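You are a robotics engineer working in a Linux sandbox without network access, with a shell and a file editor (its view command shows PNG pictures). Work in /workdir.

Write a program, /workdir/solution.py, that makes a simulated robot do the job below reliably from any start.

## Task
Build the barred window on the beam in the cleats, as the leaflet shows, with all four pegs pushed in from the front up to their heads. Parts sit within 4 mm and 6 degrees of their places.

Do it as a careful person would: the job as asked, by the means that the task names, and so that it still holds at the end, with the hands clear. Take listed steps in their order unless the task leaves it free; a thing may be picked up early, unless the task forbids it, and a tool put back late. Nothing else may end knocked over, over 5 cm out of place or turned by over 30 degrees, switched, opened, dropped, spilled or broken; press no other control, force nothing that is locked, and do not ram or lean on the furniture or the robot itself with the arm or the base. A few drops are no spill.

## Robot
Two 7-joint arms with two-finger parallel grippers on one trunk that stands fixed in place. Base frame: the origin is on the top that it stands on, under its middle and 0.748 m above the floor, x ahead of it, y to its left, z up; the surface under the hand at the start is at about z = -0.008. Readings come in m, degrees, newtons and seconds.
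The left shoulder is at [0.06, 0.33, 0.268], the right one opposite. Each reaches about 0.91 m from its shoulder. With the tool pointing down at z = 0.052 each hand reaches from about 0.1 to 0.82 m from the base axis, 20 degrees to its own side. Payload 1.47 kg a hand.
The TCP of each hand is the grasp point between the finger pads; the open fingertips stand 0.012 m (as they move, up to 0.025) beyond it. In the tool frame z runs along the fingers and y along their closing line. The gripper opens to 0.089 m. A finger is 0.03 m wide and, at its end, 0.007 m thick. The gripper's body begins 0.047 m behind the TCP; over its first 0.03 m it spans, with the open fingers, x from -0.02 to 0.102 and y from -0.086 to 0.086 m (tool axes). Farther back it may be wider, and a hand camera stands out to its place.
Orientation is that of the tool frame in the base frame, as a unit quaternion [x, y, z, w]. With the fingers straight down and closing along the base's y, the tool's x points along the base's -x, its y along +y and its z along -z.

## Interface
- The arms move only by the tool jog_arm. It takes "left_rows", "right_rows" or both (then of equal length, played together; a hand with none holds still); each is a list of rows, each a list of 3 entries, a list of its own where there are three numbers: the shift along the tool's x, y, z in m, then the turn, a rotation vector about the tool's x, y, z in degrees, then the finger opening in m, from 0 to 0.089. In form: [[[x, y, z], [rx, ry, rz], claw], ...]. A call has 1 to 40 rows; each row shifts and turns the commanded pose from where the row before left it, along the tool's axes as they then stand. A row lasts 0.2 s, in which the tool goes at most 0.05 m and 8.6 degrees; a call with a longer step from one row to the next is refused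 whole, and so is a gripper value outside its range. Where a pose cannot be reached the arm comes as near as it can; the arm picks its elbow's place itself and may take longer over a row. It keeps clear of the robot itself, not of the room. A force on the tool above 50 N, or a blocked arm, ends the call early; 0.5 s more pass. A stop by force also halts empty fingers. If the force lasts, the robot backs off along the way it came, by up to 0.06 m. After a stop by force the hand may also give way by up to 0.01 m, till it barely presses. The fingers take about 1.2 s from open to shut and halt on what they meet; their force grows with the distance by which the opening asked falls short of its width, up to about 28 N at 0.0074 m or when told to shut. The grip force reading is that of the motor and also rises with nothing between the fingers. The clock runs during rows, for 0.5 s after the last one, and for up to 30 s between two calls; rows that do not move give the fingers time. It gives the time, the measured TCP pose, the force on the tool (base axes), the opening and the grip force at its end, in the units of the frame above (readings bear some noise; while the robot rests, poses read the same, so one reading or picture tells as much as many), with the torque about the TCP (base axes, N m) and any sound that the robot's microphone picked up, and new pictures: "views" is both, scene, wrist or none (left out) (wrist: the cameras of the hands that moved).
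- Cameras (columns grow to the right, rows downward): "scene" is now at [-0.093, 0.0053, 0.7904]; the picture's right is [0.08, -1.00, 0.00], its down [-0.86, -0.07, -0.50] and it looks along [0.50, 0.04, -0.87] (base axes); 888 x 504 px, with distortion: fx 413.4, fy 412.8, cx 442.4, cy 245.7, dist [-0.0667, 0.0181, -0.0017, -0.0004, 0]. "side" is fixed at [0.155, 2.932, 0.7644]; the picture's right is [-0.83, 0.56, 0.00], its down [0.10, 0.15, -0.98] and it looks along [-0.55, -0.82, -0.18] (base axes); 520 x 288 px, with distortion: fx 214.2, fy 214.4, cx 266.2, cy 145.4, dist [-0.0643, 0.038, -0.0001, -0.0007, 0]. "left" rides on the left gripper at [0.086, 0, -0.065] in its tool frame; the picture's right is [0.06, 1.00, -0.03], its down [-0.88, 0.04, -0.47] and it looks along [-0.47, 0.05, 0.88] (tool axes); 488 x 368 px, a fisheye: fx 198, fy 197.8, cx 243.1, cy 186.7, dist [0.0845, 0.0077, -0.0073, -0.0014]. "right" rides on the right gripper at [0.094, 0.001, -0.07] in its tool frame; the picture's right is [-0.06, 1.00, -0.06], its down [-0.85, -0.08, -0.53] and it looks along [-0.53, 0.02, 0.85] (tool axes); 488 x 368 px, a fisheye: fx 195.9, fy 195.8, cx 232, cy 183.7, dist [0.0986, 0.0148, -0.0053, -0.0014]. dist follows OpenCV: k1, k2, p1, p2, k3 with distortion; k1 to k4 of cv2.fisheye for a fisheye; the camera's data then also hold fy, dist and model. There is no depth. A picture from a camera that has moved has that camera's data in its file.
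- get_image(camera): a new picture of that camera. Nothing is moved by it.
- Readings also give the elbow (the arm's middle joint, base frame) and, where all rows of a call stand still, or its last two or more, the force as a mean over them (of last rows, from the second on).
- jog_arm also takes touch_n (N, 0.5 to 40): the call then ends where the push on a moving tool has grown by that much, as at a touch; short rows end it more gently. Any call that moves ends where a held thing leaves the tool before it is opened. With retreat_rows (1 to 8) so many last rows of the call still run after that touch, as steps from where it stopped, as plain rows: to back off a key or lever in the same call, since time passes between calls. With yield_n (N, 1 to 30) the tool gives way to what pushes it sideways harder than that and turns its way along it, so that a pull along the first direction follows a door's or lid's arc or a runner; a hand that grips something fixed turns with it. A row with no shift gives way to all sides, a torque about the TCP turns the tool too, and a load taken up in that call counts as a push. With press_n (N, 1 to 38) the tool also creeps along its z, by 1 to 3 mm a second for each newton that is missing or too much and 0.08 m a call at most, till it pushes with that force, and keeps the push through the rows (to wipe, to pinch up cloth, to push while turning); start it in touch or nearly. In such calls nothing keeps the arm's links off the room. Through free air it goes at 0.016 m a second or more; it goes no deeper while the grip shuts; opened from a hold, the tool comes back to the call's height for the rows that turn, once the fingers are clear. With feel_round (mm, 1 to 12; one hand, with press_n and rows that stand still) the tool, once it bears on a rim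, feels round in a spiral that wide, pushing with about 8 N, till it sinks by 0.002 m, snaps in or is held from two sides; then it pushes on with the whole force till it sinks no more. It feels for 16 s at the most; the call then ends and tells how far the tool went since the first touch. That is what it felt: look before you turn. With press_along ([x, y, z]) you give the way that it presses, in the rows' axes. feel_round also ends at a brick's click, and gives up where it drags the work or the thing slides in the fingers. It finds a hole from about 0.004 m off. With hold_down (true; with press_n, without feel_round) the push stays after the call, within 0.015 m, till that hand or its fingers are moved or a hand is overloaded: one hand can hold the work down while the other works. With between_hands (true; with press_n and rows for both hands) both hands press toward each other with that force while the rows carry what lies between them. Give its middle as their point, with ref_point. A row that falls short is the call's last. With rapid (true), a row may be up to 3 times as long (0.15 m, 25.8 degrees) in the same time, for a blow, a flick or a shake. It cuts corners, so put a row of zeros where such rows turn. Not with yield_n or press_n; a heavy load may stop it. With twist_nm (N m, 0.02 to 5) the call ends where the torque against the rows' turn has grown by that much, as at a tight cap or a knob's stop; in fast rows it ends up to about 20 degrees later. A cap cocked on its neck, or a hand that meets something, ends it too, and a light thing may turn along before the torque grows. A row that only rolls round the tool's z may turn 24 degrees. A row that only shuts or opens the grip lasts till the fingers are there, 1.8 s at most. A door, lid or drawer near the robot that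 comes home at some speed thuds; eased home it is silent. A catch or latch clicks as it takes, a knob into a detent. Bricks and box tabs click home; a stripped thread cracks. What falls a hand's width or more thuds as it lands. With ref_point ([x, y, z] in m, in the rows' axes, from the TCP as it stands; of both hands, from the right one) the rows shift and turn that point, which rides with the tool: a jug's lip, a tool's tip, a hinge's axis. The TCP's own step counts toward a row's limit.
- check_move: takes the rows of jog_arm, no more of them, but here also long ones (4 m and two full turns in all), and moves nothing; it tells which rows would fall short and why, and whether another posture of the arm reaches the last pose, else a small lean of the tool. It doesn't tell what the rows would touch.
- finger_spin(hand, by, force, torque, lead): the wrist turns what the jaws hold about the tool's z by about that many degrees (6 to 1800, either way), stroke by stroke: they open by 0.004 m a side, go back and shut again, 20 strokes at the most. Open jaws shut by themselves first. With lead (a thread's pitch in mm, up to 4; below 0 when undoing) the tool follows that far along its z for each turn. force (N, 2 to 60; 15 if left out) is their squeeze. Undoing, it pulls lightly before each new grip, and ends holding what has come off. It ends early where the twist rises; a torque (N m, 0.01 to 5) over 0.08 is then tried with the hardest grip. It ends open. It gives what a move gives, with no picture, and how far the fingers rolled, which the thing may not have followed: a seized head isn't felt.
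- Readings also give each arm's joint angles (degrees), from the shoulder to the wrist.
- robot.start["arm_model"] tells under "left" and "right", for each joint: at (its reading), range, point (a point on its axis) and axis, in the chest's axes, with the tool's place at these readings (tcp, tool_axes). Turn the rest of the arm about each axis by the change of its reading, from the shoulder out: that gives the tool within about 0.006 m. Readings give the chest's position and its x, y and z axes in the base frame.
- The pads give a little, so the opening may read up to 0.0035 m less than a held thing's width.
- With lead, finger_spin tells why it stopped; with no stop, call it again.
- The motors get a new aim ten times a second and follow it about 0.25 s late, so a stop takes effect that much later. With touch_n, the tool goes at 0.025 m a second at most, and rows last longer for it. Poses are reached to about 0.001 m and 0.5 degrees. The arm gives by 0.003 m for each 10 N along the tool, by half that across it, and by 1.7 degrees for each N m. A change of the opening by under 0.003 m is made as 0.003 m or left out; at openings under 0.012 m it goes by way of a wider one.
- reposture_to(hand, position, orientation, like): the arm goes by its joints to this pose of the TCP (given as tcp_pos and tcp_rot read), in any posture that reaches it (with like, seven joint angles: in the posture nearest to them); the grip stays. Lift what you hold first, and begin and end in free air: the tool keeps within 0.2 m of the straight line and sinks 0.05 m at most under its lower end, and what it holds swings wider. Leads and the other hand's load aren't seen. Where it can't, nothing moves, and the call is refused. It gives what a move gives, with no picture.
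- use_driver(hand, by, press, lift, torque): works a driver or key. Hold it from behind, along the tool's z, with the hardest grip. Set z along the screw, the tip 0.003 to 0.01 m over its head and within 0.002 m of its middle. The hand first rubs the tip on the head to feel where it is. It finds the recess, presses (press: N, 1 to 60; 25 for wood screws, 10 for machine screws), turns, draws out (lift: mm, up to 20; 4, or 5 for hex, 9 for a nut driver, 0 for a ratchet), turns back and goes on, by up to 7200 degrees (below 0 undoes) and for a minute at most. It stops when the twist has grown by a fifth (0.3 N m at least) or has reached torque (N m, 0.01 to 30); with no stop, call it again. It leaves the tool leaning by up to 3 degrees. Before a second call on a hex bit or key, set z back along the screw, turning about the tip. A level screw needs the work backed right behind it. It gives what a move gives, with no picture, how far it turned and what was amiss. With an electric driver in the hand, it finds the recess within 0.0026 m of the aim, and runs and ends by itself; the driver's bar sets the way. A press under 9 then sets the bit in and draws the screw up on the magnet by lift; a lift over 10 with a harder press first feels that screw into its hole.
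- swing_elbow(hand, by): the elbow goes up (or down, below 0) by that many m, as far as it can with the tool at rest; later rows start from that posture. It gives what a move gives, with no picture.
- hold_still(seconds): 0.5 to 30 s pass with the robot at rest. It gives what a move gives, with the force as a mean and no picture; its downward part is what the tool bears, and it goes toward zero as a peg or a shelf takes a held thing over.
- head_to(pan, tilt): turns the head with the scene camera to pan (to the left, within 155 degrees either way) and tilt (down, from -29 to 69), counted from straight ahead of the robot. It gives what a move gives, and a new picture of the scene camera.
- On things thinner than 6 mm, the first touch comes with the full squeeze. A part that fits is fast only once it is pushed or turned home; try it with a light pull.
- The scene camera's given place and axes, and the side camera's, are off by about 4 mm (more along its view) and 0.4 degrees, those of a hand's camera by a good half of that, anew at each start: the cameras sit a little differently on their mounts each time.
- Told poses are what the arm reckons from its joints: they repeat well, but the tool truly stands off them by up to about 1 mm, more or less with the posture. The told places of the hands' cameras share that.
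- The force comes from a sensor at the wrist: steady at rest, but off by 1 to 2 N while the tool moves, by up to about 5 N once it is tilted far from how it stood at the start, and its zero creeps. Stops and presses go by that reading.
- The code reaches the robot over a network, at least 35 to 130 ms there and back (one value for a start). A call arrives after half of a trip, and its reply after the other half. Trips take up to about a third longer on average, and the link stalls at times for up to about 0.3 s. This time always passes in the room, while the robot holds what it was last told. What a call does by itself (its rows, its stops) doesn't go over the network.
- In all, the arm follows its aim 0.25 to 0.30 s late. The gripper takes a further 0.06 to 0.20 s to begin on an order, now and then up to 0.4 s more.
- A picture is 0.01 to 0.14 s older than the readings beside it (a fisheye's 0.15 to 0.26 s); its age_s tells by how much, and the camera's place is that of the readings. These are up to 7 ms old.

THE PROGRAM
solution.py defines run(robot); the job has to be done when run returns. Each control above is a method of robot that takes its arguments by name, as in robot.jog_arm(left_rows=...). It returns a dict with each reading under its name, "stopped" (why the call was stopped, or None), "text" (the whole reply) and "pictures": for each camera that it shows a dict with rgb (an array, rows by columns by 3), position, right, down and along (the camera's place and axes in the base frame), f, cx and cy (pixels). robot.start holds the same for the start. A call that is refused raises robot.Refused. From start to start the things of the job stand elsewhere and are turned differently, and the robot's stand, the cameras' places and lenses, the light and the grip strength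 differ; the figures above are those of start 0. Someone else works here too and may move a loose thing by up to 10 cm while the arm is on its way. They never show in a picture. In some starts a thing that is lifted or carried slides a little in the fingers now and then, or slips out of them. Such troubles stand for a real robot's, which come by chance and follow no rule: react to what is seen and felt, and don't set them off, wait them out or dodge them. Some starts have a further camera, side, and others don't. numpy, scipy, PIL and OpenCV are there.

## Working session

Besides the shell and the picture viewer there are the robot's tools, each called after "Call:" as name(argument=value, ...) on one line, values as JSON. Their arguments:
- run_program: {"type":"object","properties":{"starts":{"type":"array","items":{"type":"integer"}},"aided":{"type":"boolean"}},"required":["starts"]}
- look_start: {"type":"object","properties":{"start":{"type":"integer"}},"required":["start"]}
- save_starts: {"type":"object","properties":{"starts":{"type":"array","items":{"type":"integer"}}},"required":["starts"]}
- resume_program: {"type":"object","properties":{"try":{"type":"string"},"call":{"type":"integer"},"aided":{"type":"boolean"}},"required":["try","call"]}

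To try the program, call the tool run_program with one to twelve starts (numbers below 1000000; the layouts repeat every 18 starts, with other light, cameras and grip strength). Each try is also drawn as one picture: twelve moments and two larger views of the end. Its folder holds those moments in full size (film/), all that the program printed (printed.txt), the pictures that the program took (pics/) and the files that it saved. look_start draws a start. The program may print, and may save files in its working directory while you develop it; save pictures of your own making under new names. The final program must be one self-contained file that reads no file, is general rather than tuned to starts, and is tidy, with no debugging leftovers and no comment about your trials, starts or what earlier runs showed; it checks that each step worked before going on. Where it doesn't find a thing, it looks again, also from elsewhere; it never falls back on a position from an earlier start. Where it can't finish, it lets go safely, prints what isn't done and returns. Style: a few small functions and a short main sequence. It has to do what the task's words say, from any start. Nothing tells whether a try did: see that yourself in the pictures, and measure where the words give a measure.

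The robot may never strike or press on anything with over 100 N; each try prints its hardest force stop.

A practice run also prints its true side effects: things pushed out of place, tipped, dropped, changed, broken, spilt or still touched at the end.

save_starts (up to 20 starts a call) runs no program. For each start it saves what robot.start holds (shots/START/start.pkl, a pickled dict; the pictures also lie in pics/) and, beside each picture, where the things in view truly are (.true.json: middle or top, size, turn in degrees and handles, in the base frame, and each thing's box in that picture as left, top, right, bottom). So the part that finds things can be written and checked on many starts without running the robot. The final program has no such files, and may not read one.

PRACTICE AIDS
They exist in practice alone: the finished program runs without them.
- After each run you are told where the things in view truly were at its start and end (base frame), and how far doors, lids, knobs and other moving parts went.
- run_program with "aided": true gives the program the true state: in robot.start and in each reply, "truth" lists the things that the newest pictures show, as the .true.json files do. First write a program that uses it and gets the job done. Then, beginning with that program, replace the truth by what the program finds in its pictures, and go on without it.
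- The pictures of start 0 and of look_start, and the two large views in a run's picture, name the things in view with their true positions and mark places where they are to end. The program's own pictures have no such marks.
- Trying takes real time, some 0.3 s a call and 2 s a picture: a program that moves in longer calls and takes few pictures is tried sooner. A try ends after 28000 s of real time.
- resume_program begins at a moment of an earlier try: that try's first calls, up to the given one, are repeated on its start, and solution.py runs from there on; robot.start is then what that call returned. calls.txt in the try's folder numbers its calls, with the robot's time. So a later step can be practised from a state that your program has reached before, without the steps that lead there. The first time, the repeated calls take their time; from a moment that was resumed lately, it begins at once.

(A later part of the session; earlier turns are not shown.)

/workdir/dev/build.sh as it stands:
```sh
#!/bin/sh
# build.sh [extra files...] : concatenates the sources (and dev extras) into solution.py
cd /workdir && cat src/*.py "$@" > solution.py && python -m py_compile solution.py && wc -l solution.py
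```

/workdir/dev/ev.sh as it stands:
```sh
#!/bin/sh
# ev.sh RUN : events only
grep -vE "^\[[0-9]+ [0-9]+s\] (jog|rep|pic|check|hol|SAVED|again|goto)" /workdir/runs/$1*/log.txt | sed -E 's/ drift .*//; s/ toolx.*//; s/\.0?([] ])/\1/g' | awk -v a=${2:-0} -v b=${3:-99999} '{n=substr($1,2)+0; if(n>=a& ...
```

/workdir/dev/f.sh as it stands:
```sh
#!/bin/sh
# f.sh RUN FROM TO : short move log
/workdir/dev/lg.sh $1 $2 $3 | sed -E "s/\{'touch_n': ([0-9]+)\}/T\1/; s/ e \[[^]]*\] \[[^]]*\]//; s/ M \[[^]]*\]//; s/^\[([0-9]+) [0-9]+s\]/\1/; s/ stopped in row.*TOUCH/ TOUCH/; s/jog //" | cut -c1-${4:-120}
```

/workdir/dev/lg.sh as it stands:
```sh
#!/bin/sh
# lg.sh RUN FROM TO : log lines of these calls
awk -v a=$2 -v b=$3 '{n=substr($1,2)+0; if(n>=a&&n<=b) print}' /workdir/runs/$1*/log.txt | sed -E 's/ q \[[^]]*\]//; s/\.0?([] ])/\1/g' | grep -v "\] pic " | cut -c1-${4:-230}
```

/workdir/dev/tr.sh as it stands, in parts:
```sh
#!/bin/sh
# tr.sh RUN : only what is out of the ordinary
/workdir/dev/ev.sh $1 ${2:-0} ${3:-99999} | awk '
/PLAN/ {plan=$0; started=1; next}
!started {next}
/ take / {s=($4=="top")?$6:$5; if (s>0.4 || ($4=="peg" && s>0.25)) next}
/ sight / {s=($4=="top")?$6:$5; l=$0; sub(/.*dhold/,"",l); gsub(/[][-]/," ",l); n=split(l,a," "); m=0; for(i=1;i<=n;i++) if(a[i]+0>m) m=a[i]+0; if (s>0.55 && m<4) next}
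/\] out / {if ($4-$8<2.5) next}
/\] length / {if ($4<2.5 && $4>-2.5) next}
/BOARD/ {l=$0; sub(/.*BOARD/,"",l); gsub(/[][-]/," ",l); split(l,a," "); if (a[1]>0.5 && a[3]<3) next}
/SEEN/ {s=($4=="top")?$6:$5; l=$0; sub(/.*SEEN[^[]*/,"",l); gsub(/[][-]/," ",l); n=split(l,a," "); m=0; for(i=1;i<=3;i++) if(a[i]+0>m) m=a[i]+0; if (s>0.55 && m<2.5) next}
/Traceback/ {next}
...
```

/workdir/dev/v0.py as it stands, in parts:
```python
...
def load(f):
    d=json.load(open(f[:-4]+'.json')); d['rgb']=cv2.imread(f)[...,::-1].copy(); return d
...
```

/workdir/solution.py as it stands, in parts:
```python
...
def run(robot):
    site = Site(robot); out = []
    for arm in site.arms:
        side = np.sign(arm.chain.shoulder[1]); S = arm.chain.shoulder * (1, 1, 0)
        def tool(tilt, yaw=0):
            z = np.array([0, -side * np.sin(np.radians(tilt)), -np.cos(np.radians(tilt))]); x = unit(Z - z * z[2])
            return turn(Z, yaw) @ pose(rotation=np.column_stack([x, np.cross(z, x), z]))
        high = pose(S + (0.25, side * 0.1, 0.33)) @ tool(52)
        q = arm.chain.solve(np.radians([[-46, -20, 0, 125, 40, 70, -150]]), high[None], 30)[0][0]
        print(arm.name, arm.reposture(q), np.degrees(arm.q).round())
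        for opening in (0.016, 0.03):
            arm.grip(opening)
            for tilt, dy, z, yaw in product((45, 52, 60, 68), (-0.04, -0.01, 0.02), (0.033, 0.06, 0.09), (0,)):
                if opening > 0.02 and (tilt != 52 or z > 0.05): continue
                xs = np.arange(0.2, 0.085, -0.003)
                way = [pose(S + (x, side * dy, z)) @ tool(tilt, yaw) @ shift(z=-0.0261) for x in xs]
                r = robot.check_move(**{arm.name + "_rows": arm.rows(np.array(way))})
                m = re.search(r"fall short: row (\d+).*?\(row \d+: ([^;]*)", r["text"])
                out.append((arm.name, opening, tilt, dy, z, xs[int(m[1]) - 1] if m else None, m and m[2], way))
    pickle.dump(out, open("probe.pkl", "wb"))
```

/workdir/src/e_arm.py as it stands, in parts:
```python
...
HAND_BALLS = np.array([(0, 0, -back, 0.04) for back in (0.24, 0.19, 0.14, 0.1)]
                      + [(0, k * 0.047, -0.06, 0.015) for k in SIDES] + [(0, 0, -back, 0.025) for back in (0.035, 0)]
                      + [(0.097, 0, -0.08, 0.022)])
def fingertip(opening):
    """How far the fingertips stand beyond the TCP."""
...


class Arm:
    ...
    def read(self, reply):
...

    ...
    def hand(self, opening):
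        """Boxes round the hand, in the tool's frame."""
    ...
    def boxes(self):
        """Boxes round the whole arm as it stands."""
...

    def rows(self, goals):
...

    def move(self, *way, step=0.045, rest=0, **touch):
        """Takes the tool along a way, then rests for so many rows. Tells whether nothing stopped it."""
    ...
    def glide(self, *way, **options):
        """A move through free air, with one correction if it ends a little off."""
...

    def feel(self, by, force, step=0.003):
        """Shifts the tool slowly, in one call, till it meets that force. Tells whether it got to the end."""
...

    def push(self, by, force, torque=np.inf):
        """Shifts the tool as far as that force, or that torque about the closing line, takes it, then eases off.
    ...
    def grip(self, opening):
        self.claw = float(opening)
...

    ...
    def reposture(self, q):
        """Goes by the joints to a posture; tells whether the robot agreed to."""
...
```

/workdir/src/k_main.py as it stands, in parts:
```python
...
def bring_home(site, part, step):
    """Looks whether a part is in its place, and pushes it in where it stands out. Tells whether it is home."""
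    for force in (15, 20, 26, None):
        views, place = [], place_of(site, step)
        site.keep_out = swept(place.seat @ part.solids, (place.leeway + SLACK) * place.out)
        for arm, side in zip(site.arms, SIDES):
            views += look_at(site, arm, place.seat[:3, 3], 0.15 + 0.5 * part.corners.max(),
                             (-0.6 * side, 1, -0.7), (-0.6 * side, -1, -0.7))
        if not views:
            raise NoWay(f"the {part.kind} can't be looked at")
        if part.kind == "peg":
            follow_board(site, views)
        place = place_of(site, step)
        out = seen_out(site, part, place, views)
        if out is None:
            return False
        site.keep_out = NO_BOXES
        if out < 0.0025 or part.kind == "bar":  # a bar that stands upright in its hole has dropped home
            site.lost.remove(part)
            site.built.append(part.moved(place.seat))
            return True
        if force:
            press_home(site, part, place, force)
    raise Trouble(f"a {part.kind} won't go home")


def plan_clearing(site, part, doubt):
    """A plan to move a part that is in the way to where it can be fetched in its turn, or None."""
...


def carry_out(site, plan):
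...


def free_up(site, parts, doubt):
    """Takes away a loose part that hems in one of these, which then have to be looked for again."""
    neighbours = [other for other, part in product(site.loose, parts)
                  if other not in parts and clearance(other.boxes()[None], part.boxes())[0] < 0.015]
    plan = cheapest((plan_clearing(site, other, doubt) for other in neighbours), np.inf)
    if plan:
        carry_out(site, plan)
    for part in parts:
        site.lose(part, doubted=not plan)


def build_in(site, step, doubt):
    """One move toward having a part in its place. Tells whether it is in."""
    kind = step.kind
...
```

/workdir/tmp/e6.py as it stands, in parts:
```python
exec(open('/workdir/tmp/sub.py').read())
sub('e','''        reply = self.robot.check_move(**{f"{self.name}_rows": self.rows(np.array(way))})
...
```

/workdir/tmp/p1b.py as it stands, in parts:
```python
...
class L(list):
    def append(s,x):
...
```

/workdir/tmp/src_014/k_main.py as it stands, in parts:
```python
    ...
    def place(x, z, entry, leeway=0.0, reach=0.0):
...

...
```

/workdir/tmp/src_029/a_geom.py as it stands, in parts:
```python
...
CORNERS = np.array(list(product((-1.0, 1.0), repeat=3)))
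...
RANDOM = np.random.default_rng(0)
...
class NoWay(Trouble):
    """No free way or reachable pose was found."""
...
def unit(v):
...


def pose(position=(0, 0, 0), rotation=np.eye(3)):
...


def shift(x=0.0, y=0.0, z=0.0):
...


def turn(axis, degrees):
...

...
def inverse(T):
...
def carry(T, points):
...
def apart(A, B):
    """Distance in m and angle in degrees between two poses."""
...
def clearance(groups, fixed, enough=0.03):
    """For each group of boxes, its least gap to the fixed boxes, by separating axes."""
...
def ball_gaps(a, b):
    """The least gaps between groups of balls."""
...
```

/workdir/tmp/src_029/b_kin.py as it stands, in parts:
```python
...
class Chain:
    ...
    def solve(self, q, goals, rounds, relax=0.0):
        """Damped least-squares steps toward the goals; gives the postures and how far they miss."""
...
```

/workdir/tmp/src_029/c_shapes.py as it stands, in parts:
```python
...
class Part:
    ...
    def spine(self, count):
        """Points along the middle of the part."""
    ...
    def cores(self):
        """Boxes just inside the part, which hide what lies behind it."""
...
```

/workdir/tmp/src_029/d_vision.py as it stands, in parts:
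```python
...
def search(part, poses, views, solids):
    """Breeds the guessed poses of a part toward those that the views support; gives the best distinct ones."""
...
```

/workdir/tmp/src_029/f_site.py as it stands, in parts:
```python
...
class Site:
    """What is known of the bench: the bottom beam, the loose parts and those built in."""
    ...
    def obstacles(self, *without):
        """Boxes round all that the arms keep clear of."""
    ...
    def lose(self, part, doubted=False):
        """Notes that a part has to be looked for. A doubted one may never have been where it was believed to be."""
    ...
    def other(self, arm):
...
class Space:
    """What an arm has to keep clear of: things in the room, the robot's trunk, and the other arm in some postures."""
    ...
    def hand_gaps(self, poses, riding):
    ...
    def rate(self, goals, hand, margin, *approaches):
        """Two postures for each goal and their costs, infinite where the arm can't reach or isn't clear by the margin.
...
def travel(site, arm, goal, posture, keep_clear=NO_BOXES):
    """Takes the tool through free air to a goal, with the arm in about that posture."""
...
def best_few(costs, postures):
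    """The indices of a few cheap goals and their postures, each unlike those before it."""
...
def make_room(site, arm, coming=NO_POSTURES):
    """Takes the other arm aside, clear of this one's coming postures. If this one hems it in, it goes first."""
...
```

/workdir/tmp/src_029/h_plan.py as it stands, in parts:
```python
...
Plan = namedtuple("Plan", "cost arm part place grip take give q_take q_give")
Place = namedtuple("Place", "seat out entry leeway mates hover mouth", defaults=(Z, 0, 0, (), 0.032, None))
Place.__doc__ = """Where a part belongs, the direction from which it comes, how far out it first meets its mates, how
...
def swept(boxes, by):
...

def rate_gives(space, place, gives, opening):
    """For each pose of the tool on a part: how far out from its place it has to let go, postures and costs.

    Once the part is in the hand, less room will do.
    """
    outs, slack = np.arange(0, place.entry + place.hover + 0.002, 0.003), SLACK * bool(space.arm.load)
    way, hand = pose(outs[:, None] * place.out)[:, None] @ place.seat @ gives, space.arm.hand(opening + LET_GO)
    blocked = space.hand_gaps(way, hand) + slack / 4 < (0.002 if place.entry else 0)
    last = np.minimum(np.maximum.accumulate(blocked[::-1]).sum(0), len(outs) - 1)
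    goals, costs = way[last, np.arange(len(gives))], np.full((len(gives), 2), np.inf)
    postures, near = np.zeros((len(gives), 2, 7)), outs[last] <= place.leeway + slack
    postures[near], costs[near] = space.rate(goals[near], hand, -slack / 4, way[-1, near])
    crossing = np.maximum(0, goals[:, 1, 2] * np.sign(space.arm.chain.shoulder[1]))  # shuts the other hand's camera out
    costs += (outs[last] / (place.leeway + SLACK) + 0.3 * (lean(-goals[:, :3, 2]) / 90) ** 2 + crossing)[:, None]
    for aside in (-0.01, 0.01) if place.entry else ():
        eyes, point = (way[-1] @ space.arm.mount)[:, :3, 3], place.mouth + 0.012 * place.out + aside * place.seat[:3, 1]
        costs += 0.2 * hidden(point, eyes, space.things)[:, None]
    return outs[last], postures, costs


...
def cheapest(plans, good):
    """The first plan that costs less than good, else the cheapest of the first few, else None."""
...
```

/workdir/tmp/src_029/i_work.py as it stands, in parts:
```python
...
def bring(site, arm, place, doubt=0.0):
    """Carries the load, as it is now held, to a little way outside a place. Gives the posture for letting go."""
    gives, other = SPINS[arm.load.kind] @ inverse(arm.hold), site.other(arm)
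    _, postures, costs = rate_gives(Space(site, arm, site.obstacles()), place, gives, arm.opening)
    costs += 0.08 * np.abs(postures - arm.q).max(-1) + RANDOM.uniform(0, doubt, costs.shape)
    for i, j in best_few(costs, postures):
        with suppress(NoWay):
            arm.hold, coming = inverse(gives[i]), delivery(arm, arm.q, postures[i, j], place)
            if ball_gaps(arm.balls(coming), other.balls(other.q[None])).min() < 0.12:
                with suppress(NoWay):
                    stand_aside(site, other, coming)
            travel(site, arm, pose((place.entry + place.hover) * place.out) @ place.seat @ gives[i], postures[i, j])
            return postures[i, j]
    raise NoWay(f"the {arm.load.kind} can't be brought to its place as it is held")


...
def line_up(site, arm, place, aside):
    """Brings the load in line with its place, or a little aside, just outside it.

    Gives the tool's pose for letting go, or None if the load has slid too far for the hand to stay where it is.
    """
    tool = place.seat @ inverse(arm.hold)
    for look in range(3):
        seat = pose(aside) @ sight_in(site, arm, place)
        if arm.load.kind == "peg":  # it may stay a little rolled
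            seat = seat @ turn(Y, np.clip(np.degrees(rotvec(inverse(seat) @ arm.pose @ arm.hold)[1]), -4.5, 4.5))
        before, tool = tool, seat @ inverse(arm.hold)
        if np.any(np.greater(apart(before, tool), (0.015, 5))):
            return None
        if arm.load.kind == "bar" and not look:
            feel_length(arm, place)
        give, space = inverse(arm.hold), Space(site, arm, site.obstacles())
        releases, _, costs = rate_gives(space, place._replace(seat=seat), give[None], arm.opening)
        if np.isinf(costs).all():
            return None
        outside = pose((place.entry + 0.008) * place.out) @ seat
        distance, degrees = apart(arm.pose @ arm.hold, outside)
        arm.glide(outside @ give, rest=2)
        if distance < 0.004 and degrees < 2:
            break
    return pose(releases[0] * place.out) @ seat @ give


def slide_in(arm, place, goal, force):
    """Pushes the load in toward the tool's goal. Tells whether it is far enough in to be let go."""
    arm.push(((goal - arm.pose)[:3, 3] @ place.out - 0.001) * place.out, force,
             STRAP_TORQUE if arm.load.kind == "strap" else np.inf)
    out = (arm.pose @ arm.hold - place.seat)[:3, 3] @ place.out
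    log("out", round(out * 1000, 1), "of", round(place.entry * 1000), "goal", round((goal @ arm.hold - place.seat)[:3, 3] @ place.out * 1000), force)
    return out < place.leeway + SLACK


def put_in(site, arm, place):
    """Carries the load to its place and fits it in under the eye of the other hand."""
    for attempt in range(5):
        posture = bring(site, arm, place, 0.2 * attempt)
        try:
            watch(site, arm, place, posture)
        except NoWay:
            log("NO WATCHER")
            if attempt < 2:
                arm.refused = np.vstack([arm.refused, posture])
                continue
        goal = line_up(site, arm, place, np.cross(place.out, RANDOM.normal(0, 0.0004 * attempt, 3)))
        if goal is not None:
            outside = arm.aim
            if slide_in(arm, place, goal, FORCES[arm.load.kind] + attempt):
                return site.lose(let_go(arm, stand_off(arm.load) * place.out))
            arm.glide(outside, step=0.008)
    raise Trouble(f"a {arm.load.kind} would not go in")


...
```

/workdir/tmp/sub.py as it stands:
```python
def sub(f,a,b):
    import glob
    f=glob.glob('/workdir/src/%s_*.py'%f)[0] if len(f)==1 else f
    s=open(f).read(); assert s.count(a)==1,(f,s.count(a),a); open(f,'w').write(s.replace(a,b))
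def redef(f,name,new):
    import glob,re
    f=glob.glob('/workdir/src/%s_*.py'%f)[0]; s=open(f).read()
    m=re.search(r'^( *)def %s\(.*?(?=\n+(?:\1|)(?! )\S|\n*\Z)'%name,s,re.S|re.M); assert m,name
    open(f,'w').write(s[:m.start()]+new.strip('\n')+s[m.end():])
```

Call:
run_program(starts=[73], aided=true)

```text
start 73: the program crashed; ended at 10 s after 43 calls; force stops 0; side effects: none; picture: runs/030_start73/film.png
truly, at the start (base frame, m): teak window post middle [0.471, -0.131, 0.022], turned -158.0 degrees; teak window post middle [0.347, -0.284, 0.013], turned -72.0 degrees; grey window bar middle [0.209, 0.535, 0.1], turned 138.0 degrees; grey window bar middle [0.271, 0.536, 0.1], turned 149.0 degrees; grey window bar middle [0.334, 0.537, 0.1], turned -171.0 degrees; grey window bar middle [0.21, 0.468, 0.1], turned 156.0 degrees; grey window bar middle [0.272, 0.469, 0.1], turned -47.0 degrees; grey window bar middle [0.335, 0.47, 0.1], turned 96.0 degrees; black bar collar middle [0.198, -0.049, 0.025], turned 160.0 degrees; black bar collar middle [0.082, -0.033, 0.017], turned 142.0 degrees; black tie strap middle [0.435, 0.317, 0.021], turned 87.0 degrees; black bar collar middle [0.179, -0.242, 0.025], turned 72.0 degrees; black bar collar middle [0.265, -0.187, 0.025], turned 132.0 degrees; black tie strap middle [0.441, 0.024, 0.021], turned -90.0 degrees; teak top beam middle [0.375, 0.17, 0.023], turned 86.0 degrees; bamboo peg middle [0.202, 0.255, 0.012], turned -102.0 degrees
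truly, at the end (base frame, m): teak window post middle [0.471, -0.131, 0.022], turned -158.0 degrees; teak window post middle [0.347, -0.284, 0.013], turned -72.0 degrees; grey window bar middle [0.209, 0.535, 0.1], turned 138.0 degrees; grey window bar middle [0.271, 0.536, 0.1], turned 149.0 degrees; grey window bar middle [0.334, 0.537, 0.1], turned -171.0 degrees; grey window bar middle [0.21, 0.468, 0.1], turned 156.0 degrees; grey window bar middle [0.272, 0.469, 0.1], turned -47.0 degrees; grey window bar middle [0.335, 0.47, 0.1], turned 96.0 degrees; black bar collar middle [0.198, -0.049, 0.025], turned 160.0 degrees; black bar collar middle [0.082, -0.033, 0.017], turned 142.0 degrees; black tie strap middle [0.435, 0.317, 0.021], turned 87.0 degrees; black bar collar middle [0.179, -0.242, 0.025], turned 72.0 degrees; black bar collar middle [0.265, -0.187, 0.025], turned 132.0 degrees; black tie strap middle [0.441, 0.024, 0.021], turned -90.0 degrees; teak top beam middle [0.375, 0.17, 0.023], turned 86.0 degrees; bamboo peg middle [0.202, 0.255, 0.012], turned -102.0 degrees
left True [ -44.  -14.   -7.  123.   31.  112. -139.]
Traceback (most recent call last):
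  File "solution.py", line 1062, in run
    print(arm.name, arm.reposture(q), np.degrees(arm.q).round())
                    ~~~~~~~~~~~~~^^^
  File "solution.py", line 800, in reposture
    raise Trouble("the arm was stopped on its way")
<run_path>.Trouble: the arm was stopped on its way
```

```bash
cd /workdir && python - <<'EOF'
s=open('tmp/probe_body.py').read()
s=s.replace('''        print(arm.name, arm.reposture(q), np.degrees(arm.q).round())
''','''        with suppress(Trouble): arm.reposture(q)
        print(arm.name, np.degrees(q).round(), np.degrees(arm.q).round(), apart(arm.pose, high))
''')
open('tmp/probe_body.py','w').write(s)
EOF
tail -2 runs/030_start73/calls.txt | cut -c1-400; cat src/a_geom.py src/b_kin.py src/c_shapes.py src/d_vision.py src/e_arm.py src/f_site.py tmp/probe_body.py > solution.py
```

```text
42 7.7 s check_move
43 9.9 s reposture_to
```

Call:
run_program(starts=[73], aided=true)

```text
start 73: the program ran to its end; ended at 15 s after 84 calls; force stops 1, the hardest at 137 N; side effects: none; picture: runs/031_start73/film.png
truly, at the start (base frame, m): teak window post middle [0.471, -0.131, 0.022], turned -158.0 degrees; teak window post middle [0.347, -0.284, 0.013], turned -72.0 degrees; grey window bar middle [0.209, 0.535, 0.1], turned 138.0 degrees; grey window bar middle [0.271, 0.536, 0.1], turned 149.0 degrees; grey window bar middle [0.334, 0.537, 0.1], turned -171.0 degrees; grey window bar middle [0.21, 0.468, 0.1], turned 156.0 degrees; grey window bar middle [0.272, 0.469, 0.1], turned -47.0 degrees; grey window bar middle [0.335, 0.47, 0.1], turned 96.0 degrees; black bar collar middle [0.198, -0.049, 0.025], turned 160.0 degrees; black bar collar middle [0.082, -0.033, 0.017], turned 142.0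 degrees; black tie strap middle [0.435, 0.317, 0.021], turned 87.0 degrees; black bar collar middle [0.179, -0.242, 0.025], turned 72.0 degrees; black bar collar middle [0.265, -0.187, 0.025], turned 132.0 degrees; black tie strap middle [0.441, 0.024, 0.021], turned -90.0 degrees; teak top beam middle [0.375, 0.17, 0.023], turned 86.0 degrees; bamboo peg middle [0.202, 0.255, 0.012], turned -102.0 degrees
truly, at the end (base frame, m): teak window post middle [0.471, -0.131, 0.022], turned -158.0 degrees; teak window post middle [0.347, -0.284, 0.013], turned -72.0 degrees; grey window bar middle [0.209, 0.535, 0.1], turned 138.0 degrees; grey window bar middle [0.271, 0.536, 0.1], turned 149.0 degrees; grey window bar middle [0.334, 0.537, 0.1], turned -171.0 degrees; grey window bar middle [0.21, 0.468, 0.1], turned 156.0 degrees; grey window bar middle [0.272, 0.469, 0.1], turned -47.0 degrees; grey window bar middle [0.335, 0.47, 0.1], turned 96.0 degrees; black bar collar middle [0.198, -0.049, 0.025], turned 160.0 degrees; black bar collar middle [0.082, -0.033, 0.017], turned 142.0 degrees; black tie strap middle [0.435, 0.317, 0.021], turned 87.0 degrees; black bar collar middle [0.179, -0.242, 0.025], turned 72.0 degrees; black bar collar middle [0.265, -0.187, 0.025], turned 132.0 degrees; black tie strap middle [0.441, 0.024, 0.021], turned -90.0 degrees; teak top beam middle [0.375, 0.17, 0.023], turned 86.0 degrees; bamboo peg middle [0.202, 0.255, 0.012], turned -102.0 degrees
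left [ -46.  -14.   -5.  123.   31.  112. -140.] [ -44.  -14.   -7.  123.   31.  112. -139.] (np.float64(0.0007894935085230524), np.float64(0.24811967650353736))
right [ -46.  -14.   -5.  123.   31.  112. -140.] [ -30.  -15.   -6.  122.   27.  108. -138.] (np.float64(0.05073272415315391), np.float64(15.651157739994614))
```

```bash
cd /workdir && python - <<'EOF'
import pickle,glob,itertools
o=pickle.load(open(glob.glob('runs/031_start73/probe.pkl')[0],'rb'))
print({r[6] for r in o})
for k,g in itertools.groupby(o,lambda r:r[:3]): print(k,' '.join('%s'%(r[5] and round(r[5]*1000)) for r in g))
EOF
```

```text
{"the arm would meet the robot's body"}
('left', 0.016, 45) 140 128 128 131 122 122 98 98 92
('left', 0.016, 52) 140 128 128 128 116 116 98 98 92
('left', 0.016, 60) 137 137 128 122 119 113 98 98 95
('left', 0.016, 68) 137 137 125 119 119 107 98 98 95
('left', 0.03, 52) 146 131 104
('right', 0.016, 45) 137 128 128 128 116 119 95 95 89
('right', 0.016, 52) 137 128 128 122 113 113 95 95 89
('right', 0.016, 60) 137 134 125 119 113 107 95 95 92
('right', 0.016, 68) 134 134 125 113 113 104 92 95 92
('right', 0.03, 52) 143 128 101
```

```bash
cd /workdir && dev/build.sh dev/hook.py && cat > tmp/fitb.py <<'EOF'
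exec(open('/workdir/dev/replay.py').read())
from scipy.optimize import least_squares
o=pickle.load(open('/workdir/runs/031_start73/probe.pkl','rb')); xs=np.arange(0.2,0.085,-0.003)
T=np.array([shift(x=0.0015-0.06,y=-0.33 if r[0]=='left' else 0.33)@r[7][int(np.argmin(abs(xs-r[5])))] for r in o]); op=np.array([r[1] for r in o]); low=np.array([r[4]<0.08 for r in o])
def res(p):
    d=[np.linalg.norm(np.einsum('nij,nj->ni',T,np.column_stack([0*op+p[5],k*(p[0]+p[1]*(op-0.016)),0*op-p[2],0*op+1]))[:,:3]-(0,0,p[3]),axis=1) for k in(-1,1)]
    return np.r_[(np.min(d,0)-p[4])[low],0.03*(p[0]-0.047),0.1*p[5]]
r=least_squares(res,[0.047,0.4,0.06,0.06,0.09,0]); print(r.x.round(4),(1000*r.fun).std().round(1),(1000*r.fun).round())
hb=np.insert(carry(T,HAND_BALLS[:,:3]),3,HAND_BALLS[:,3],-1); stem=np.array([(0,0,z,0.055) for z in np.arange(0.02,0.27,0.04)])
print((1000*(ball_gaps(hb,stem)-0.02)).round())
EOF
python tmp/fitb.py
```

```text
1871 solution.py
[-0.      0.4215  0.0622  0.055   0.1465 -0.0258] 2.6 [ 2. -2.  5.  4. -3.  3.  3. -4.  4. -2. -1.  4.  1.  3.  0.  0.  1.  4.  2.  2. -0. -0.  3.  4.  3.  1. -1. -1. -2.  3. -1. -5.  1. -0. -4. -1. -4. -3.  2.  0.  0. -2. -5. -1.  2. -1. -1. -5. -5.
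 -0.  2. -0. -1. -3. -1. -3.]
[ 7. -3. -4. 10.  4.  3.  6.  7.  1. 10. -2. -3. 12.  2.  1.  8.  9.  2.  9.  8. -0. 11.  8.  4.  9.  9.  6. 10. 10.  1. 11. 12.  5. 10.  9.  6. 15. 14. 14.  4. -3. -4.  7. -1.  0.  3.  4. -2.  7.
 -2. -3.  7. -0. -1.  5.  6. -1.  9.  5. -3.  9.  3. -1.  6.  6.  3.  7.  7.  1.  7.  7.  3.  5.  7.  3. 12. 12. 11.]
```

```bash
cd /workdir && cat > tmp/probe_body.py <<'EOF'

import pickle, re
def log(*a): pass
def run(robot):
    site = Site(robot); arm = site.arms[0]; S = arm.chain.shoulder * (1, 1, 0)
    def tool(tilt):
        z = np.array([0, -np.sin(np.radians(tilt)), -np.cos(np.radians(tilt))]); x = unit(Z - z * z[2])
        return pose(rotation=np.column_stack([x, np.cross(z, x), z]))
    high = pose(S + (0.25, 0.1, 0.33)) @ tool(52)
    arm.reposture(arm.chain.solve(np.radians([[-46, -20, 0, 125, 40, 70, -150]]), high[None], 30)[0][0])
    arm.grip(0.016); s = 0.995
    for name, (x, y, yaw) in dict(L1=(0.276, 0.1665, 1), L7=(0.301, 0.157, 6)).items():
        for z0 in (-0.006, 0.008):
            row = []
            for dip, veer in ((0, 0), (6, 0), (10, 0), (14, 0), (0, 6), (0, 10), (7, 7)):
                face = shift(x, y, z0) @ turn(Z, yaw) @ shift(-0.025 * s, 0.165 * s, 0.024 * s)
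                outs = np.arange(-0.022, 0.052, 0.002)
                way = [face @ shift(x=-d) @ turn(Z, -veer) @ turn(Y, dip) @ shift(x=-0.056 * s, z=0.0074 * s) @ tool(52) @ shift(z=-0.0261) for d in outs]
                r = robot.check_move(left_rows=arm.rows(np.array(way)))
                m = re.search(r"fall short: row (\d+).*?\(row \d+: ([^;]*)", r["text"])
                row.append("%d/%d:%s%s" % (dip, veer, round(1000 * outs[int(m[1]) - 1]) if m else None, "" if not m or "body" in m[2] else m[2]))
            print(name, z0, *row)
EOF
cat src/a_geom.py src/b_kin.py src/c_shapes.py src/d_vision.py src/e_arm.py src/f_site.py tmp/probe_body.py > solution.py; python - <<'EOF'
import json,glob
for s in (1,19,7,25,4,22):
    for f in glob.glob('/workdir/shots/%d/pics/*scene.true.json'%s):
        d=json.load(open(f)); d=d if isinstance(d,list) else d.get('things',d)
        print(s,[ {k:v for k,v in t.items() if k!='box'} for t in d if 'beam' in str(t) and 'top' not in t.get('name','')][:1])
EOF
```

```text
1 []
19 []
7 []
25 []
4 []
22 []
```

Call:
run_program(starts=[73], aided=true)

```text
start 73: the program ran to its end; ended at 6 s after 30 calls; force stops 0; side effects: none; picture: runs/032_start73/film.png
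truly, at the start (base frame, m): teak window post middle [0.471, -0.131, 0.022], turned -158.0 degrees; teak window post middle [0.347, -0.284, 0.013], turned -72.0 degrees; grey window bar middle [0.209, 0.535, 0.1], turned 138.0 degrees; grey window bar middle [0.271, 0.536, 0.1], turned 149.0 degrees; grey window bar middle [0.334, 0.537, 0.1], turned -171.0 degrees; grey window bar middle [0.21, 0.468, 0.1], turned 156.0 degrees; grey window bar middle [0.272, 0.469, 0.1], turned -47.0 degrees; grey window bar middle [0.335, 0.47, 0.1], turned 96.0 degrees; black bar collar middle [0.198, -0.049, 0.025], turned 160.0 degrees; black bar collar middle [0.082, -0.033, 0.017], turned 142.0 degrees; black tie strap middle [0.435, 0.317, 0.021], turned 87.0 degrees; black bar collar middle [0.179, -0.242, 0.025], turned 72.0 degrees; black bar collar middle [0.265, -0.187, 0.025], turned 132.0 degrees; black tie strap middle [0.441, 0.024, 0.021], turned -90.0 degrees; teak top beam middle [0.375, 0.17, 0.023], turned 86.0 degrees; bamboo peg middle [0.202, 0.255, 0.012], turned -102.0 degrees
truly, at the end (base frame, m): teak window post middle [0.471, -0.131, 0.022], turned -158.0 degrees; teak window post middle [0.347, -0.284, 0.013], turned -72.0 degrees; grey window bar middle [0.209, 0.535, 0.1], turned 138.0 degrees; grey window bar middle [0.271, 0.536, 0.1], turned 149.0 degrees; grey window bar middle [0.334, 0.537, 0.1], turned -171.0 degrees; grey window bar middle [0.21, 0.468, 0.1], turned 156.0 degrees; grey window bar middle [0.272, 0.469, 0.1], turned -47.0 degrees; grey window bar middle [0.335, 0.47, 0.1], turned 96.0 degrees; black bar collar middle [0.198, -0.049, 0.025], turned 160.0 degrees; black bar collar middle [0.082, -0.033, 0.017],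 turned 142.0 degrees; black tie strap middle [0.435, 0.317, 0.021], turned 87.0 degrees; black bar collar middle [0.179, -0.242, 0.025], turned 72.0 degrees; black bar collar middle [0.265, -0.187, 0.025], turned 132.0 degrees; black tie strap middle [0.441, 0.024, 0.021], turned -90.0 degrees; teak top beam middle [0.375, 0.17, 0.023], turned 86.0 degrees; bamboo peg middle [0.202, 0.255, 0.012], turned -102.0 degrees
L1 -0.006 0/0:10 6/0:18 10/0:22 14/0:32 0/6:28 0/10:32 7/7:34
L1 0.008 0/0:10 6/0:22 10/0:32 14/0:36 0/6:28 0/10:32 7/7:34
L7 -0.006 0/0:4 6/0:10 10/0:14 14/0:22 0/6:14 0/10:22 7/7:22
L7 0.008 0/0:4 6/0:12 10/0:22 14/0:30 0/6:14 0/10:22 7/7:26
```

```bash
cd /workdir && cat > tmp/e7.py <<'EOF'
exec(open('/workdir/tmp/sub.py').read())
sub('h','defaults=(Z, 0, 0, (), 0.032, None))','defaults=(Z, 0, 0, (), 0.032, 0 * Z))')
sub('h','''def rate_gives(''','''def outside(place, gives, by):
    """The tool's poses with its load that far short of its mates.

    A hand that holds a peg from the side veers round toward the window, which keeps it clear of its arm's foot.
    """
    tools, pivot = pose((place.entry + by) * place.out) @ place.seat @ gives, pose(place.mouth + by * place.out)
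    return pivot @ turn(Z, 12 * (by > 0) * np.cross(tools[..., :3, 2], place.out) @ Z) @ inverse(pivot) @ tools


def rate_gives(''')
sub('h','''    blocked = space.hand_gaps(way, hand)''','''    way[-1] = outside(place, gives, place.hover)
    blocked = space.hand_gaps(way, hand)''')
sub('i','''pose((place.entry + place.hover) * place.out) @ place.seat @ gives[i], postures[i, j])''','''outside(place, gives[i], place.hover), postures[i, j])''')
sub('i','''        outside = pose((place.entry + 0.008) * place.out) @ seat
        distance, degrees = apart(arm.pose @ arm.hold, outside)
        arm.glide(outside @ give, rest=2)
''','''        goal = outside(place._replace(seat=seat), give, 0.008)
        distance, degrees = apart(arm.pose @ arm.hold, goal @ arm.hold)
        arm.glide(goal, rest=2)
''')
sub('i','''    arm.push(((goal - arm.pose)[:3, 3] @ place.out - 0.001) * place.out, force,
''','''    if apart(arm.aim, goal)[1] > 1:
        arm.move(pose(((arm.aim - goal) @ arm.hold)[:3, 3] @ place.out * place.out - 0.011 * place.out) @ goal,
                 step=0.002, touch_n=6)
    arm.push(((goal - arm.pose)[:3, 3] @ place.out - 0.001) * place.out, force,
''')
sub('h','12 * (by > 0) * np','12 * np')
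sub('i','''            outside = arm.aim
''','''            before = arm.aim
''')
sub('i','arm.glide(outside, step=0.008)','arm.glide(before, step=0.008)')
redef('i','press_home','''def point_at(site, part, point, run_up, stroke):
    """Takes the tips of shut fingers to where a run-up leads to a point, with room for a stroke after. Gives that arm."""
    spin, tilt, roll = np.array(list(product(range(0, 360, 10), (10, 30, 45, 60, 70, 76), range(0, 360, 90)))).T
    outward = pose(rotation=Rotation.align_vectors(unit(run_up), Z)[0].as_matrix())
    turned = outward @ turn(Z, spin) @ turn(Y, 180 - tilt) @ turn(Z, roll)
    tips = carry(turned, CORNERS * (0.014, 0.006, 0) + (fingertip(0) - 0.003) * Z)
    leading = tips @ unit(run_up) < (tips @ unit(run_up)).min(1, keepdims=True) + 1e-4
    tools, choices = pose(point - tips.mean(1, where=leading[..., None])) @ turned, []
    for arm in site.arms:
        space = Space(site, arm, site.obstacles(part))
        postures, costs = space.rate(tools, arm.hand(0), 0.002, pose(run_up) @ tools, pose(stroke) @ tools)
        costs += (tilt[:, None] / 80) ** 2 + RANDOM.uniform(0, 0.2, costs.shape)
        choices += [(costs[i, j], arm, pose(run_up) @ tools[i], postures[i, j]) for i, j in best_few(costs, postures)]
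    for cost, arm, goal, posture in sorted(choices, key=lambda choice: choice[0]):
        with suppress(NoWay):
            log("PUSH", arm.name, round(cost, 1), (inverse(site.beam.pose) @ goal)[:3, (0, 2)].T.round(2))
            make_room(site, arm, posture[None])
            arm.grip(0)
            travel(site, arm, goal, posture, part.boxes())
            return arm
    raise NoWay(f"the {part.kind} can't be reached")


def press_home(site, part, place, force):
    """Pushes a part the rest of its way with the tips of shut fingers, with about that force at most."""
    face = place.seat[:3, 3] + (part.corners @ place.seat[:3, :3].T @ place.out).max() * place.out
    run_up = ((part.centre - place.seat[:3, 3]) @ place.out + 0.012) * place.out
    arm = point_at(site, part, face, run_up, 0 * Z)
    before = arm.aim
    arm.push(-run_up - 0.016 * place.out, force)
    arm.glide(before, step=0.01)


def drag_out(site, part):
    """Drags a part away from tall things beside it, under the tips of shut fingers."""
    things, strokes = site.obstacles(part), 0.045 * turn(Z, np.arange(0, 360, 15))[:, :3, 0]
    heights = carry(things, CORNERS)[..., 2].max(1) - carry(part.pose, part.corners)[:, 2].min()
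    moved = np.array([swept(part.cores(), stroke)[len(part.solids):] for stroke in strokes])
    room = clearance(moved, things[heights > 0.03], 0.15) + 5 * clearance(moved, things[heights > 0.003], 0.002)
    stroke = strokes[(room + RANDOM.uniform(0, 0.004, len(room))).argmax()]
    top = RANDOM.choice(carry(part.pose, part.spine(5)[1:4])) + np.ptp(part.corners, axis=0).min() / 2 * Z
    arm = point_at(site, part, top, 0.035 * Z, stroke)
    arm.feel(-0.039 * Z, 3, 0.002)
    arm.feel(stroke, 12)
    arm.glide(shift(z=0.035) @ arm.aim, step=0.012)
''')
redef('k','free_up','''def free_up(site, parts, doubt):
    """Takes away what hems in one of these parts, or drags that one out. They then have to be looked for again."""
    neighbours = [other for other, part in product(site.loose, parts)
                  if other not in parts and clearance(other.boxes()[None], part.boxes())[0] < 0.015]
    plan = cheapest((plan_clearing(site, other, doubt) for other in neighbours), np.inf)
    if plan:
        carry_out(site, plan)
    elif parts:
        with suppress(NoWay):
            drag_out(site, RANDOM.choice(parts))
    for part in parts:
        site.lose(part, doubted=not plan)
''')
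EOF
python tmp/e7.py; dev/build.sh dev/hook.py; for s in 76 63 68 53 52; do echo "== $s"; dev/tr.sh 029_start$s | grep -v -E "locate|PUSH" | sed -E 's/ tilts/ t/; s/NOWAY (left|right).*/NOWAY \1/' | cut -c1-90 | uniq -f1 | head -60; done
```

```text
1908 solution.py
== 76
220 PLAN bar left from [-.295 .061 .094] to [.06 -0 .108] t 0 0
232 take bar .33 [-.7 -.6 -0] .2
239 TROUBLE the arm was stopped on its way
252 SEEN bar .17 [1.5 -.4 -.1] [.3 .4 -0]
278 PLAN bar left from [-.296 -.061 .094] to [.06 -0 .108] t 0 0
285 take bar .4 [-.8 -.7 -.2] .2
294 NOWAY right
318 PLAN bar left from [-.364 0 .095] to [.02 -0 .108] t 2 0
330 take bar .19 [-2.6 -1.1 -0] .4
330 TROUBLE a bar is no longer where it was
377 PLAN bar left from [-.361 -.061 .094] to [-.02 -0 .108] t 0 0
389 take bar .4 [-.4 -1.1 -0] .0
423 PLAN bar left from [-.364 .062 .094] to [-.06 -0 .108] t 3 0
435 take bar .29 [-.9 .7 0] 3.1
448 sight bar .53 [-2.3 1.1 .4] [-0 -2.8 -0]
560 PLAN collar left from [.356 -.094 .02] to [.101 0 .058] t 2 0
576 TROUBLE the arm was stopped on its way
586 SEEN collar .5 [1.9 1.1 159.7] [-.1 -.6 -0]
586 TROUBLE the collar can't be pushed home
588 SEEN collar .5 [1.8 1.1 159.8] [.2 -.8 -0]
588 TROUBLE the collar can't be pushed home
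590 SEEN collar .51 [2.9 1.2 119.8] [-.6 .9 .1]
590 TROUBLE the collar can't be pushed home
592 SEEN collar .51 [2.7 2.1 119.4] [-.4 .8 0]
592 TROUBLE the collar can't be pushed home
596 SEEN collar .54 [1.8 2.1 90.3] [-.6 2.3 .1]
596 TROUBLE the collar can't be pushed home
598 SEEN collar .52 [1.9 2.4 90.4] [-.7 2.3 0]
598 TROUBLE the collar can't be pushed home
600 SEEN collar .52 [1.8 -.2 82.3] [-.3 2.2 0]
600 TROUBLE the collar can't be pushed home
602 SEEN collar .52 [1.9 -.7 82.3] [-.2 2.2 0]
602 TROUBLE the collar can't be pushed home
606 SEEN collar .39 [.9 -.7 62.5] [-.7 2.3 -0]
744 PLAN collar left from [.353 -.218 .012] to [-.101 -0 .105] t 18 15
750 NOWAY left
750 TROUBLE there is no free way
750 PLAN collar left from [.353 -.218 .012] to [-.101 -0 .105] t 3 0
751 NOWAY left
751 TROUBLE there is no free way
751 PLAN collar left from [.353 -.218 .012] to [-.101 -0 .105] t 3 0
752 NOWAY left
752 TROUBLE there is no free way
934 PLAN peg left from [.036 -.077 .007] to [-.155 -.031 .022] t 53 52
999 SEEN peg .61 [.2 -18.1 0] [1 .6 -.1]
1068 PLAN peg left from [-.523 -.115 -0] to [.155 -.031 .022] t 52 52
1069 NOWAY right
1115 SEEN peg .74 [-.3 -19.2 .1] [.1 -.3 -1]
1171 PLAN peg right from [-.089 -.094 .007] to [-.155 -.031 .193] t 20 20
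1233 SEEN peg .84 [.9 -10.6 -.7] [.9 -.5 2]
1282 NOWAY left
1288 PLAN peg right from [-.052 -.087 .007] to [.155 -.031 .193] t 12 12
1333 SEEN peg .67 [-1 -20.1 -1.4] [1.3 -.5 -.3]
== 63
315 PLAN bar left from [-.386 .001 .099] to [-.021 0 .115] t 1 0
324 take bar .4 [-.4 -.5 -.1] .6
728 PLAN peg left from [.043 -.096 .007] to [-.164 -.033 .024] t 12 12
770 SEEN peg .64 [.1 -32.1 1.1] [-.6 .4 -.2]
865 PLAN peg right from [.387 -.176 -.002] to [.164 -.033 .024] t 52 52
894 NOWAY left
932 SEEN peg .67 [.2 -19.4 .1] [.9 -.7 .4]
932 NOWAY left
997 PLAN peg left from [-.065 -.103 .007] to [-.164 -.033 .205] t 13 12
1064 SEEN peg .71 [-.1 -17.2 -.4] [1 .1 -.1]
1124 PLAN peg right from [-.001 -.085 .007] to [.164 -.033 .205] t 11 0
1193 SEEN peg .63 [-.3 -18.8 -1.6] [2.1 -.1 .2]
== 68
70 PLAN post right from [.251 .006 .05] to [-.153 0 .107] t 39 45
79 TROUBLE the fingers missed a post
294 PLAN bar left from [-.292 .06 .093] to [.02 0 .107] t 0 0
310 NOWAY right
335 PLAN bar left from [-.353 -.001 .093] to [-.02 0 .107] t 3 0
342 take bar .25 [.5 2.8 0] .5
351 NOWAY right
414 PLAN bar left from [-.358 -.058 .095] to [-.1 0 .107] t 15 15
424 take bar .39 [-.9 -.6 -.2] .1
504 PLAN collar left from [.256 -.054 .02] to [.1 0 .057] t 0 0
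516 take collar .04 [-.2 -1.8 0] .1
516 TROUBLE a collar is no longer where it was
554 PLAN collar right from [.396 .002 .023] to [.1 0 .057] t 2 0
582 NOWAY left
798 PLAN peg right from [-.03 -.099 .006] to [-.153 -.031 .022] t 11 12
816 NOWAY left
839 SEEN peg .64 [-.7 -32.1 .2] [1 .8 -1.3]
946 SEEN peg .47 [-.5 -20.2 -1.6] [1.6 -1.9 .6]
994 SEEN peg .54 [-.9 .8 .4] [-.3 -1.8 -.4]
1012 PLAN peg right from [.445 .04 -.002] to [.153 -.031 .022] t 20 20
1032 sight peg .55 [.3 -.2 -3.6] [-.7 7.8 -1.2]
1076 SEEN peg .79 [.1 -8.5 .2] [-.8 .5 .2]
1125 BOARD .68 [1 3] .09
1125 PLAN peg right from [.054 -.077 .007] to [-.153 -.031 .191] t 14 12
1173 SEEN peg .71 [-0 -15.2 -.3] [1.5 1.5 .5]
1226 PLAN peg right from [-.099 -.091 .006] to [.153 -.031 .191] t 1 0
1285 SEEN peg .82 [-1.2 -15.8 -2] [1.9 -.7 0]
== 53
247 PLAN bar left from [-.294 -.061 .094] to [.06 0 .108] t 0 0
283 NOWAY right
612 PLAN collar left from [.386 -.145 .011] to [-.1 0 .105] t 3 0
640 sight collar .71 [-1.7 .3 -1.8] [.5 4.4 0]
696 PLAN strap left from [-.146 .158 .016] to [0 0 .128] t 0 0
726 SEEN strap .74 [3.1 -1.4 -0] [-2 -0 0]
786 PLAN peg left from [-.027 -.089 .007] to [-.154 -.031 .022] t 51 52
827 NOWAY right
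834 sight peg .69 [5.6 .9 .1] [.6 -9.2 .4]
834 TROUBLE the peg can't be brought to its place as it is held
843 TROUBLE the arm was stopped on its way
874 PLAN peg left from [.433 .147 -.001] to [-.154 -.031 .022] t 16 20
893 NOWAY left
961 SEEN peg .65 [-0 -17.9 .9] [-.1 .7 .5]
964 NOWAY right
1096 PLAN peg right from [.065 -.087 .007] to [.154 -.031 .022] t 12 12
1137 SEEN peg .77 [-.4 -31.1 .6] [1.5 .6 .2]
1186 PLAN peg left from [.009 -.098 .007] to [-.154 -.031 .193] t 51 38
1208 sight peg .65 [-2.2 -1.7 -.6] [-1 4.6 -.4]
1230 SEEN peg .68 [-2.5 -32.3 2.6] [-2.7 1.5 -3.5]
1344 PLAN peg right from [-.094 -.089 .006] to [.154 -.031 .193] t 1 0
1403 SEEN peg .73 [-.6 -20.7 -1.2] [1.4 .1 1.1]
1447 NOWAY left
== 52
269 PLAN bar right from [-.307 -.063 .097] to [.021 0 .112] t 0 0
278 take bar .37 [-.9 .2 -.2] .1
326 PLAN bar right from [-.378 0 .098] to [-.021 -0 .112] t 2 0
338 take bar .29 [.5 -1.3 0] 2.2
371 PLAN bar left from [-.375 .063 .098] to [-.063 0 .112] t 0 0
380 take bar .39 [1.3 -.2 -.1] .1
407 PLAN bar left from [-.379 -.064 .098] to [-.105 0 .112] t 2 0
419 take bar .22 [-.6 -2.6 -0] .5
425 NOWAY right
485 PLAN collar right from [.388 -.061 .021] to [.105 -0 .061] t 1 0
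512 NOWAY left
521 PLAN strap right from [-.151 .159 .016] to [0 0 .085] t 2 0
528 NOWAY left
783 PLAN peg left from [-.111 -.087 .007] to [-.161 -.032 .023] t 21 20
831 SEEN peg .68 [-.1 -16.8 .8] [.1 .6 -.3]
861 NOWAY left
912 PLAN peg right from [.086 -.097 .006] to [.161 -.032 .023] t 52 52
924 NOWAY left
994 SEEN peg .6 [-.5 -31.3 .2] [.3 .5 .2]
1086 NOWAY left
1095 PLAN peg left from [.039 -.106 .007] to [-.161 -.032 .201] t 13 0
1160 SEEN peg .72 [.6 -19.5 -.4] [1.1 0 .5]
1183 NOWAY left
1270 PLAN peg right from [.345 -.176 -.002] to [.161 -.032 .201] t 0 0
1287 sight peg .66 [-.3 -.5 -1.6] [0 5.7 -.5]
1329 SEEN peg .78 [-1.7 -20.8 -1.7] [2.1 -.3 -.1]
```

```bash
cd /workdir && dev/f.sh 029_start53 833 852 | cut -c1-220; grep -E "^\[843" runs/029_start53/log.txt | cut -c1-500; python dev/crop.py 2 150 180 4 runs/029_start76/c_0586.pkl runs/029_start76/c_0600.pkl; cat dev/crop.py dev/lib.py
```

```text
834 sight peg 0.69 [] dhold [5.6 0.9 0.1] [0.6 -9.2 0.4] drift [[0 0 0]]
834 TROUBLE the peg can't be brought to its place as it is held
835 left 1 p [-173.9 -84 45] t52 F [-0.8 5 -0.1] w 14.8
835 goto right 0.1 0 104 74
837 right 5 p [61.3 -129.3 322] t72 F [0.8 -0.5 -2.9] w 31.6
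838 rep right 0 p [567.7 81 360.7] t0 F [-0.1 0.9 -1.5] w 31.6
840 right 3 p [567.6 81.3 360.4] t0 F [0 0.9 -1.7] w 31.6
842 left 25 p [-444.7 336.2 602.1] t87 F [-0.8 0.4 -0.7] w 14.8
843 left 24 p [-446.9 334 606.7] t87 F [-1.1 -0.1 -0.6] w 14.8 ['left hand out of reach, approached as far as the arm ca
843 TROUBLE the arm was stopped on its way
844 left 1 p [-446.6 334.7 606] t87 F [-0.8 0.4 -0.7] w 14.8
844 goto right 0.1 0 82 49
846 left 24 p [101.5 315 639.4] t61 F [-0.3 1.3 -0.4] w 14.8
847 left 24 p [430 128.2 54.5] t26 F [0.3 1.5 -0.4] w 14.8
848 left 3 p [434.2 130.4 56] t26 F [0.1 1.7 -0.5] w 14.8
849 left 22 T4 p [434.2 130.5 25.2] t26 F [0.3 1.7 0] w 14.8 TOUCH
850 left 1 p [434.2 130.5 25.1] t26 F [0.2 1.5 -0.3] w 22.8
851 left 7 p [434.2 124.7 69.3] t26 F [0.2 1.5 -0.6] w 22.8
851 goto left 0 0 198 340
[843 1261s] jog left 24 p [-446.9 334. 606.7] t87 e [-380. 226.1 543.1] [81.6 66. -19.3] F [-1.1 -0.1 -0.6] M [0.11 0.05 -0.15] w 14.8 q [-6 48 -96 25 -106 -43 133] ['left hand out of reach, approached as far as the arm can: row 1 (row 1: the arm is stretched; short by 0.006 m and 2.0 degrees)']
[843 1261s] TROUBLE the arm was stopped on its way
# crop.py zoom W H cols dumps... : crops round the first part of each dump
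exec(open('/workdir/dev/lib.py').read())
def crops(views,parts,k,w,h,plain=False,at=None):
    ims=[]
    for v in views:
        uv=v.project(carry(parts[0].pose,parts[0].spine(1)) if at is None else at[None])[0][0]
        for ps in ([[]] if plain else [])+[parts]:
            im=cv2.rotate(overlay(v,ps,k,gamma=0.7),cv2.ROTATE_180); im=cv2.rotate(cv2.getRectSubPix(im,(w,h),tuple(map(float,uv*k))),cv2.ROTATE_180)
            cv2.putText(im,'%s %s'%(v.picture.get('n',''),v.arm.name),(5,18),0,0.6,(0,255,255),2); ims.append(im)
    return ims
if __name__=='__main__':
    k,w,h,cols=map(int,sys.argv[1:5]); ims=[]
    for f in sys.argv[5:]:
        views,parts,allp,tools=load_dump(f); ims+=crops(views,parts,k,w,h)
    sheet(ims,cols)
import glob,pickle,time,types,sys,os
exec(compile(''.join(open(f).read() for f in sorted(glob.glob('/workdir/src/*.py'))),'SRC','exec'))
sys.path.insert(0,'/workdir/dev')
import truth as TR
np.set_printoptions(precision=4,suppress=True,linewidth=200)
def mkviews(dumps,arms=None):
    arms=arms or {n:types.SimpleNamespace(name=n,camera_error=np.zeros(6)) for n in ('left','right')}
    return [View(d['picture'],arms[d['arm']],d['hands']) for d in dumps],arms
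def load_survey(d):
    D=pickle.load(open(d+'/survey.pkl','rb')); far,arms=mkviews(D['views']); close,_=mkviews(D['close'],arms)
    beam=Part('beam',*D['beam'])
    fit([(beam,beam.pose,spread(8,(0,0,2)))],far,reaches=(5,4,3,2),calibrate=True)
    sup=fit([(beam,beam.pose,spread(8,(0,0,2)))],far+close,reaches=(6,4,3,2,1.5,1.5),calibrate=True)
    return far,close,arms,beam,sup[0]
COL={'beam':(0,255,0),'top beam':(0,255,255),'post':(255,255,0),'bar':(0,0,255),'collar':(255,0,255),'strap':(255,128,0),'peg':(0,0,255)}
def overlay(v,parts,k=2,boxes=(),gamma=0.8,label=''):
    im=cv2.resize((255*(v.picture['rgb'][...,::-1]/255.)**gamma).astype(np.uint8),None,fx=k,fy=k,interpolation=cv2.INTER_CUBIC)
    cores=np.vstack([p.cores() for p in parts]) if parts else NO_BOXES
    for p in parts:
        pts=v.match(p,v.eye,cores,1.5)[0]
        for u in v.project(pts)[0]: cv2.circle(im,tuple(np.rint(((u+0.5)*k-0.5)*8).astype(int)),8,COL[p.kind],-1,cv2.LINE_AA,3)
    for b in boxes:
        e=block_edges(np.eye(4))[:,:3]; uv,ins=v.project(carry(b,e))
        for u in uv[ins]: im[int((u[1]+.5)*k),int((u[0]+.5)*k)]=(255,255,255)
    im=cv2.rotate(im,cv2.ROTATE_180); cv2.putText(im,'%s %s %s'%(v.picture.get('n',''),v.arm.name,label),(5,18),0,0.6,(0,255,255),2); return im
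def sheet(ims,cols,out='/workdir/tmp/m.png'):
    ims=list(ims)
    while len(ims)%cols: ims.append(ims[0]*0)
    cv2.imwrite(out,np.vstack([np.hstack(ims[i:i+cols]) for i in range(0,len(ims),cols)]))
def load_dump(f):
    D=pickle.load(open(f,'rb'))
    for d in D['views']: d['picture']['rgb']=cv2.imdecode(d['picture']['rgb'],1)
    views,arms=mkviews(D['views'])
    for v,d in zip(views,D['views']): v.arm.camera_error=d['err']
    mk=lambda l:[Part(k,np.array(p),s) for k,p,s in l]
    return views,mk(D['parts']),mk(D['all']),D['tools']
log=note=dump=logplan=lambda *a,**k:None
```

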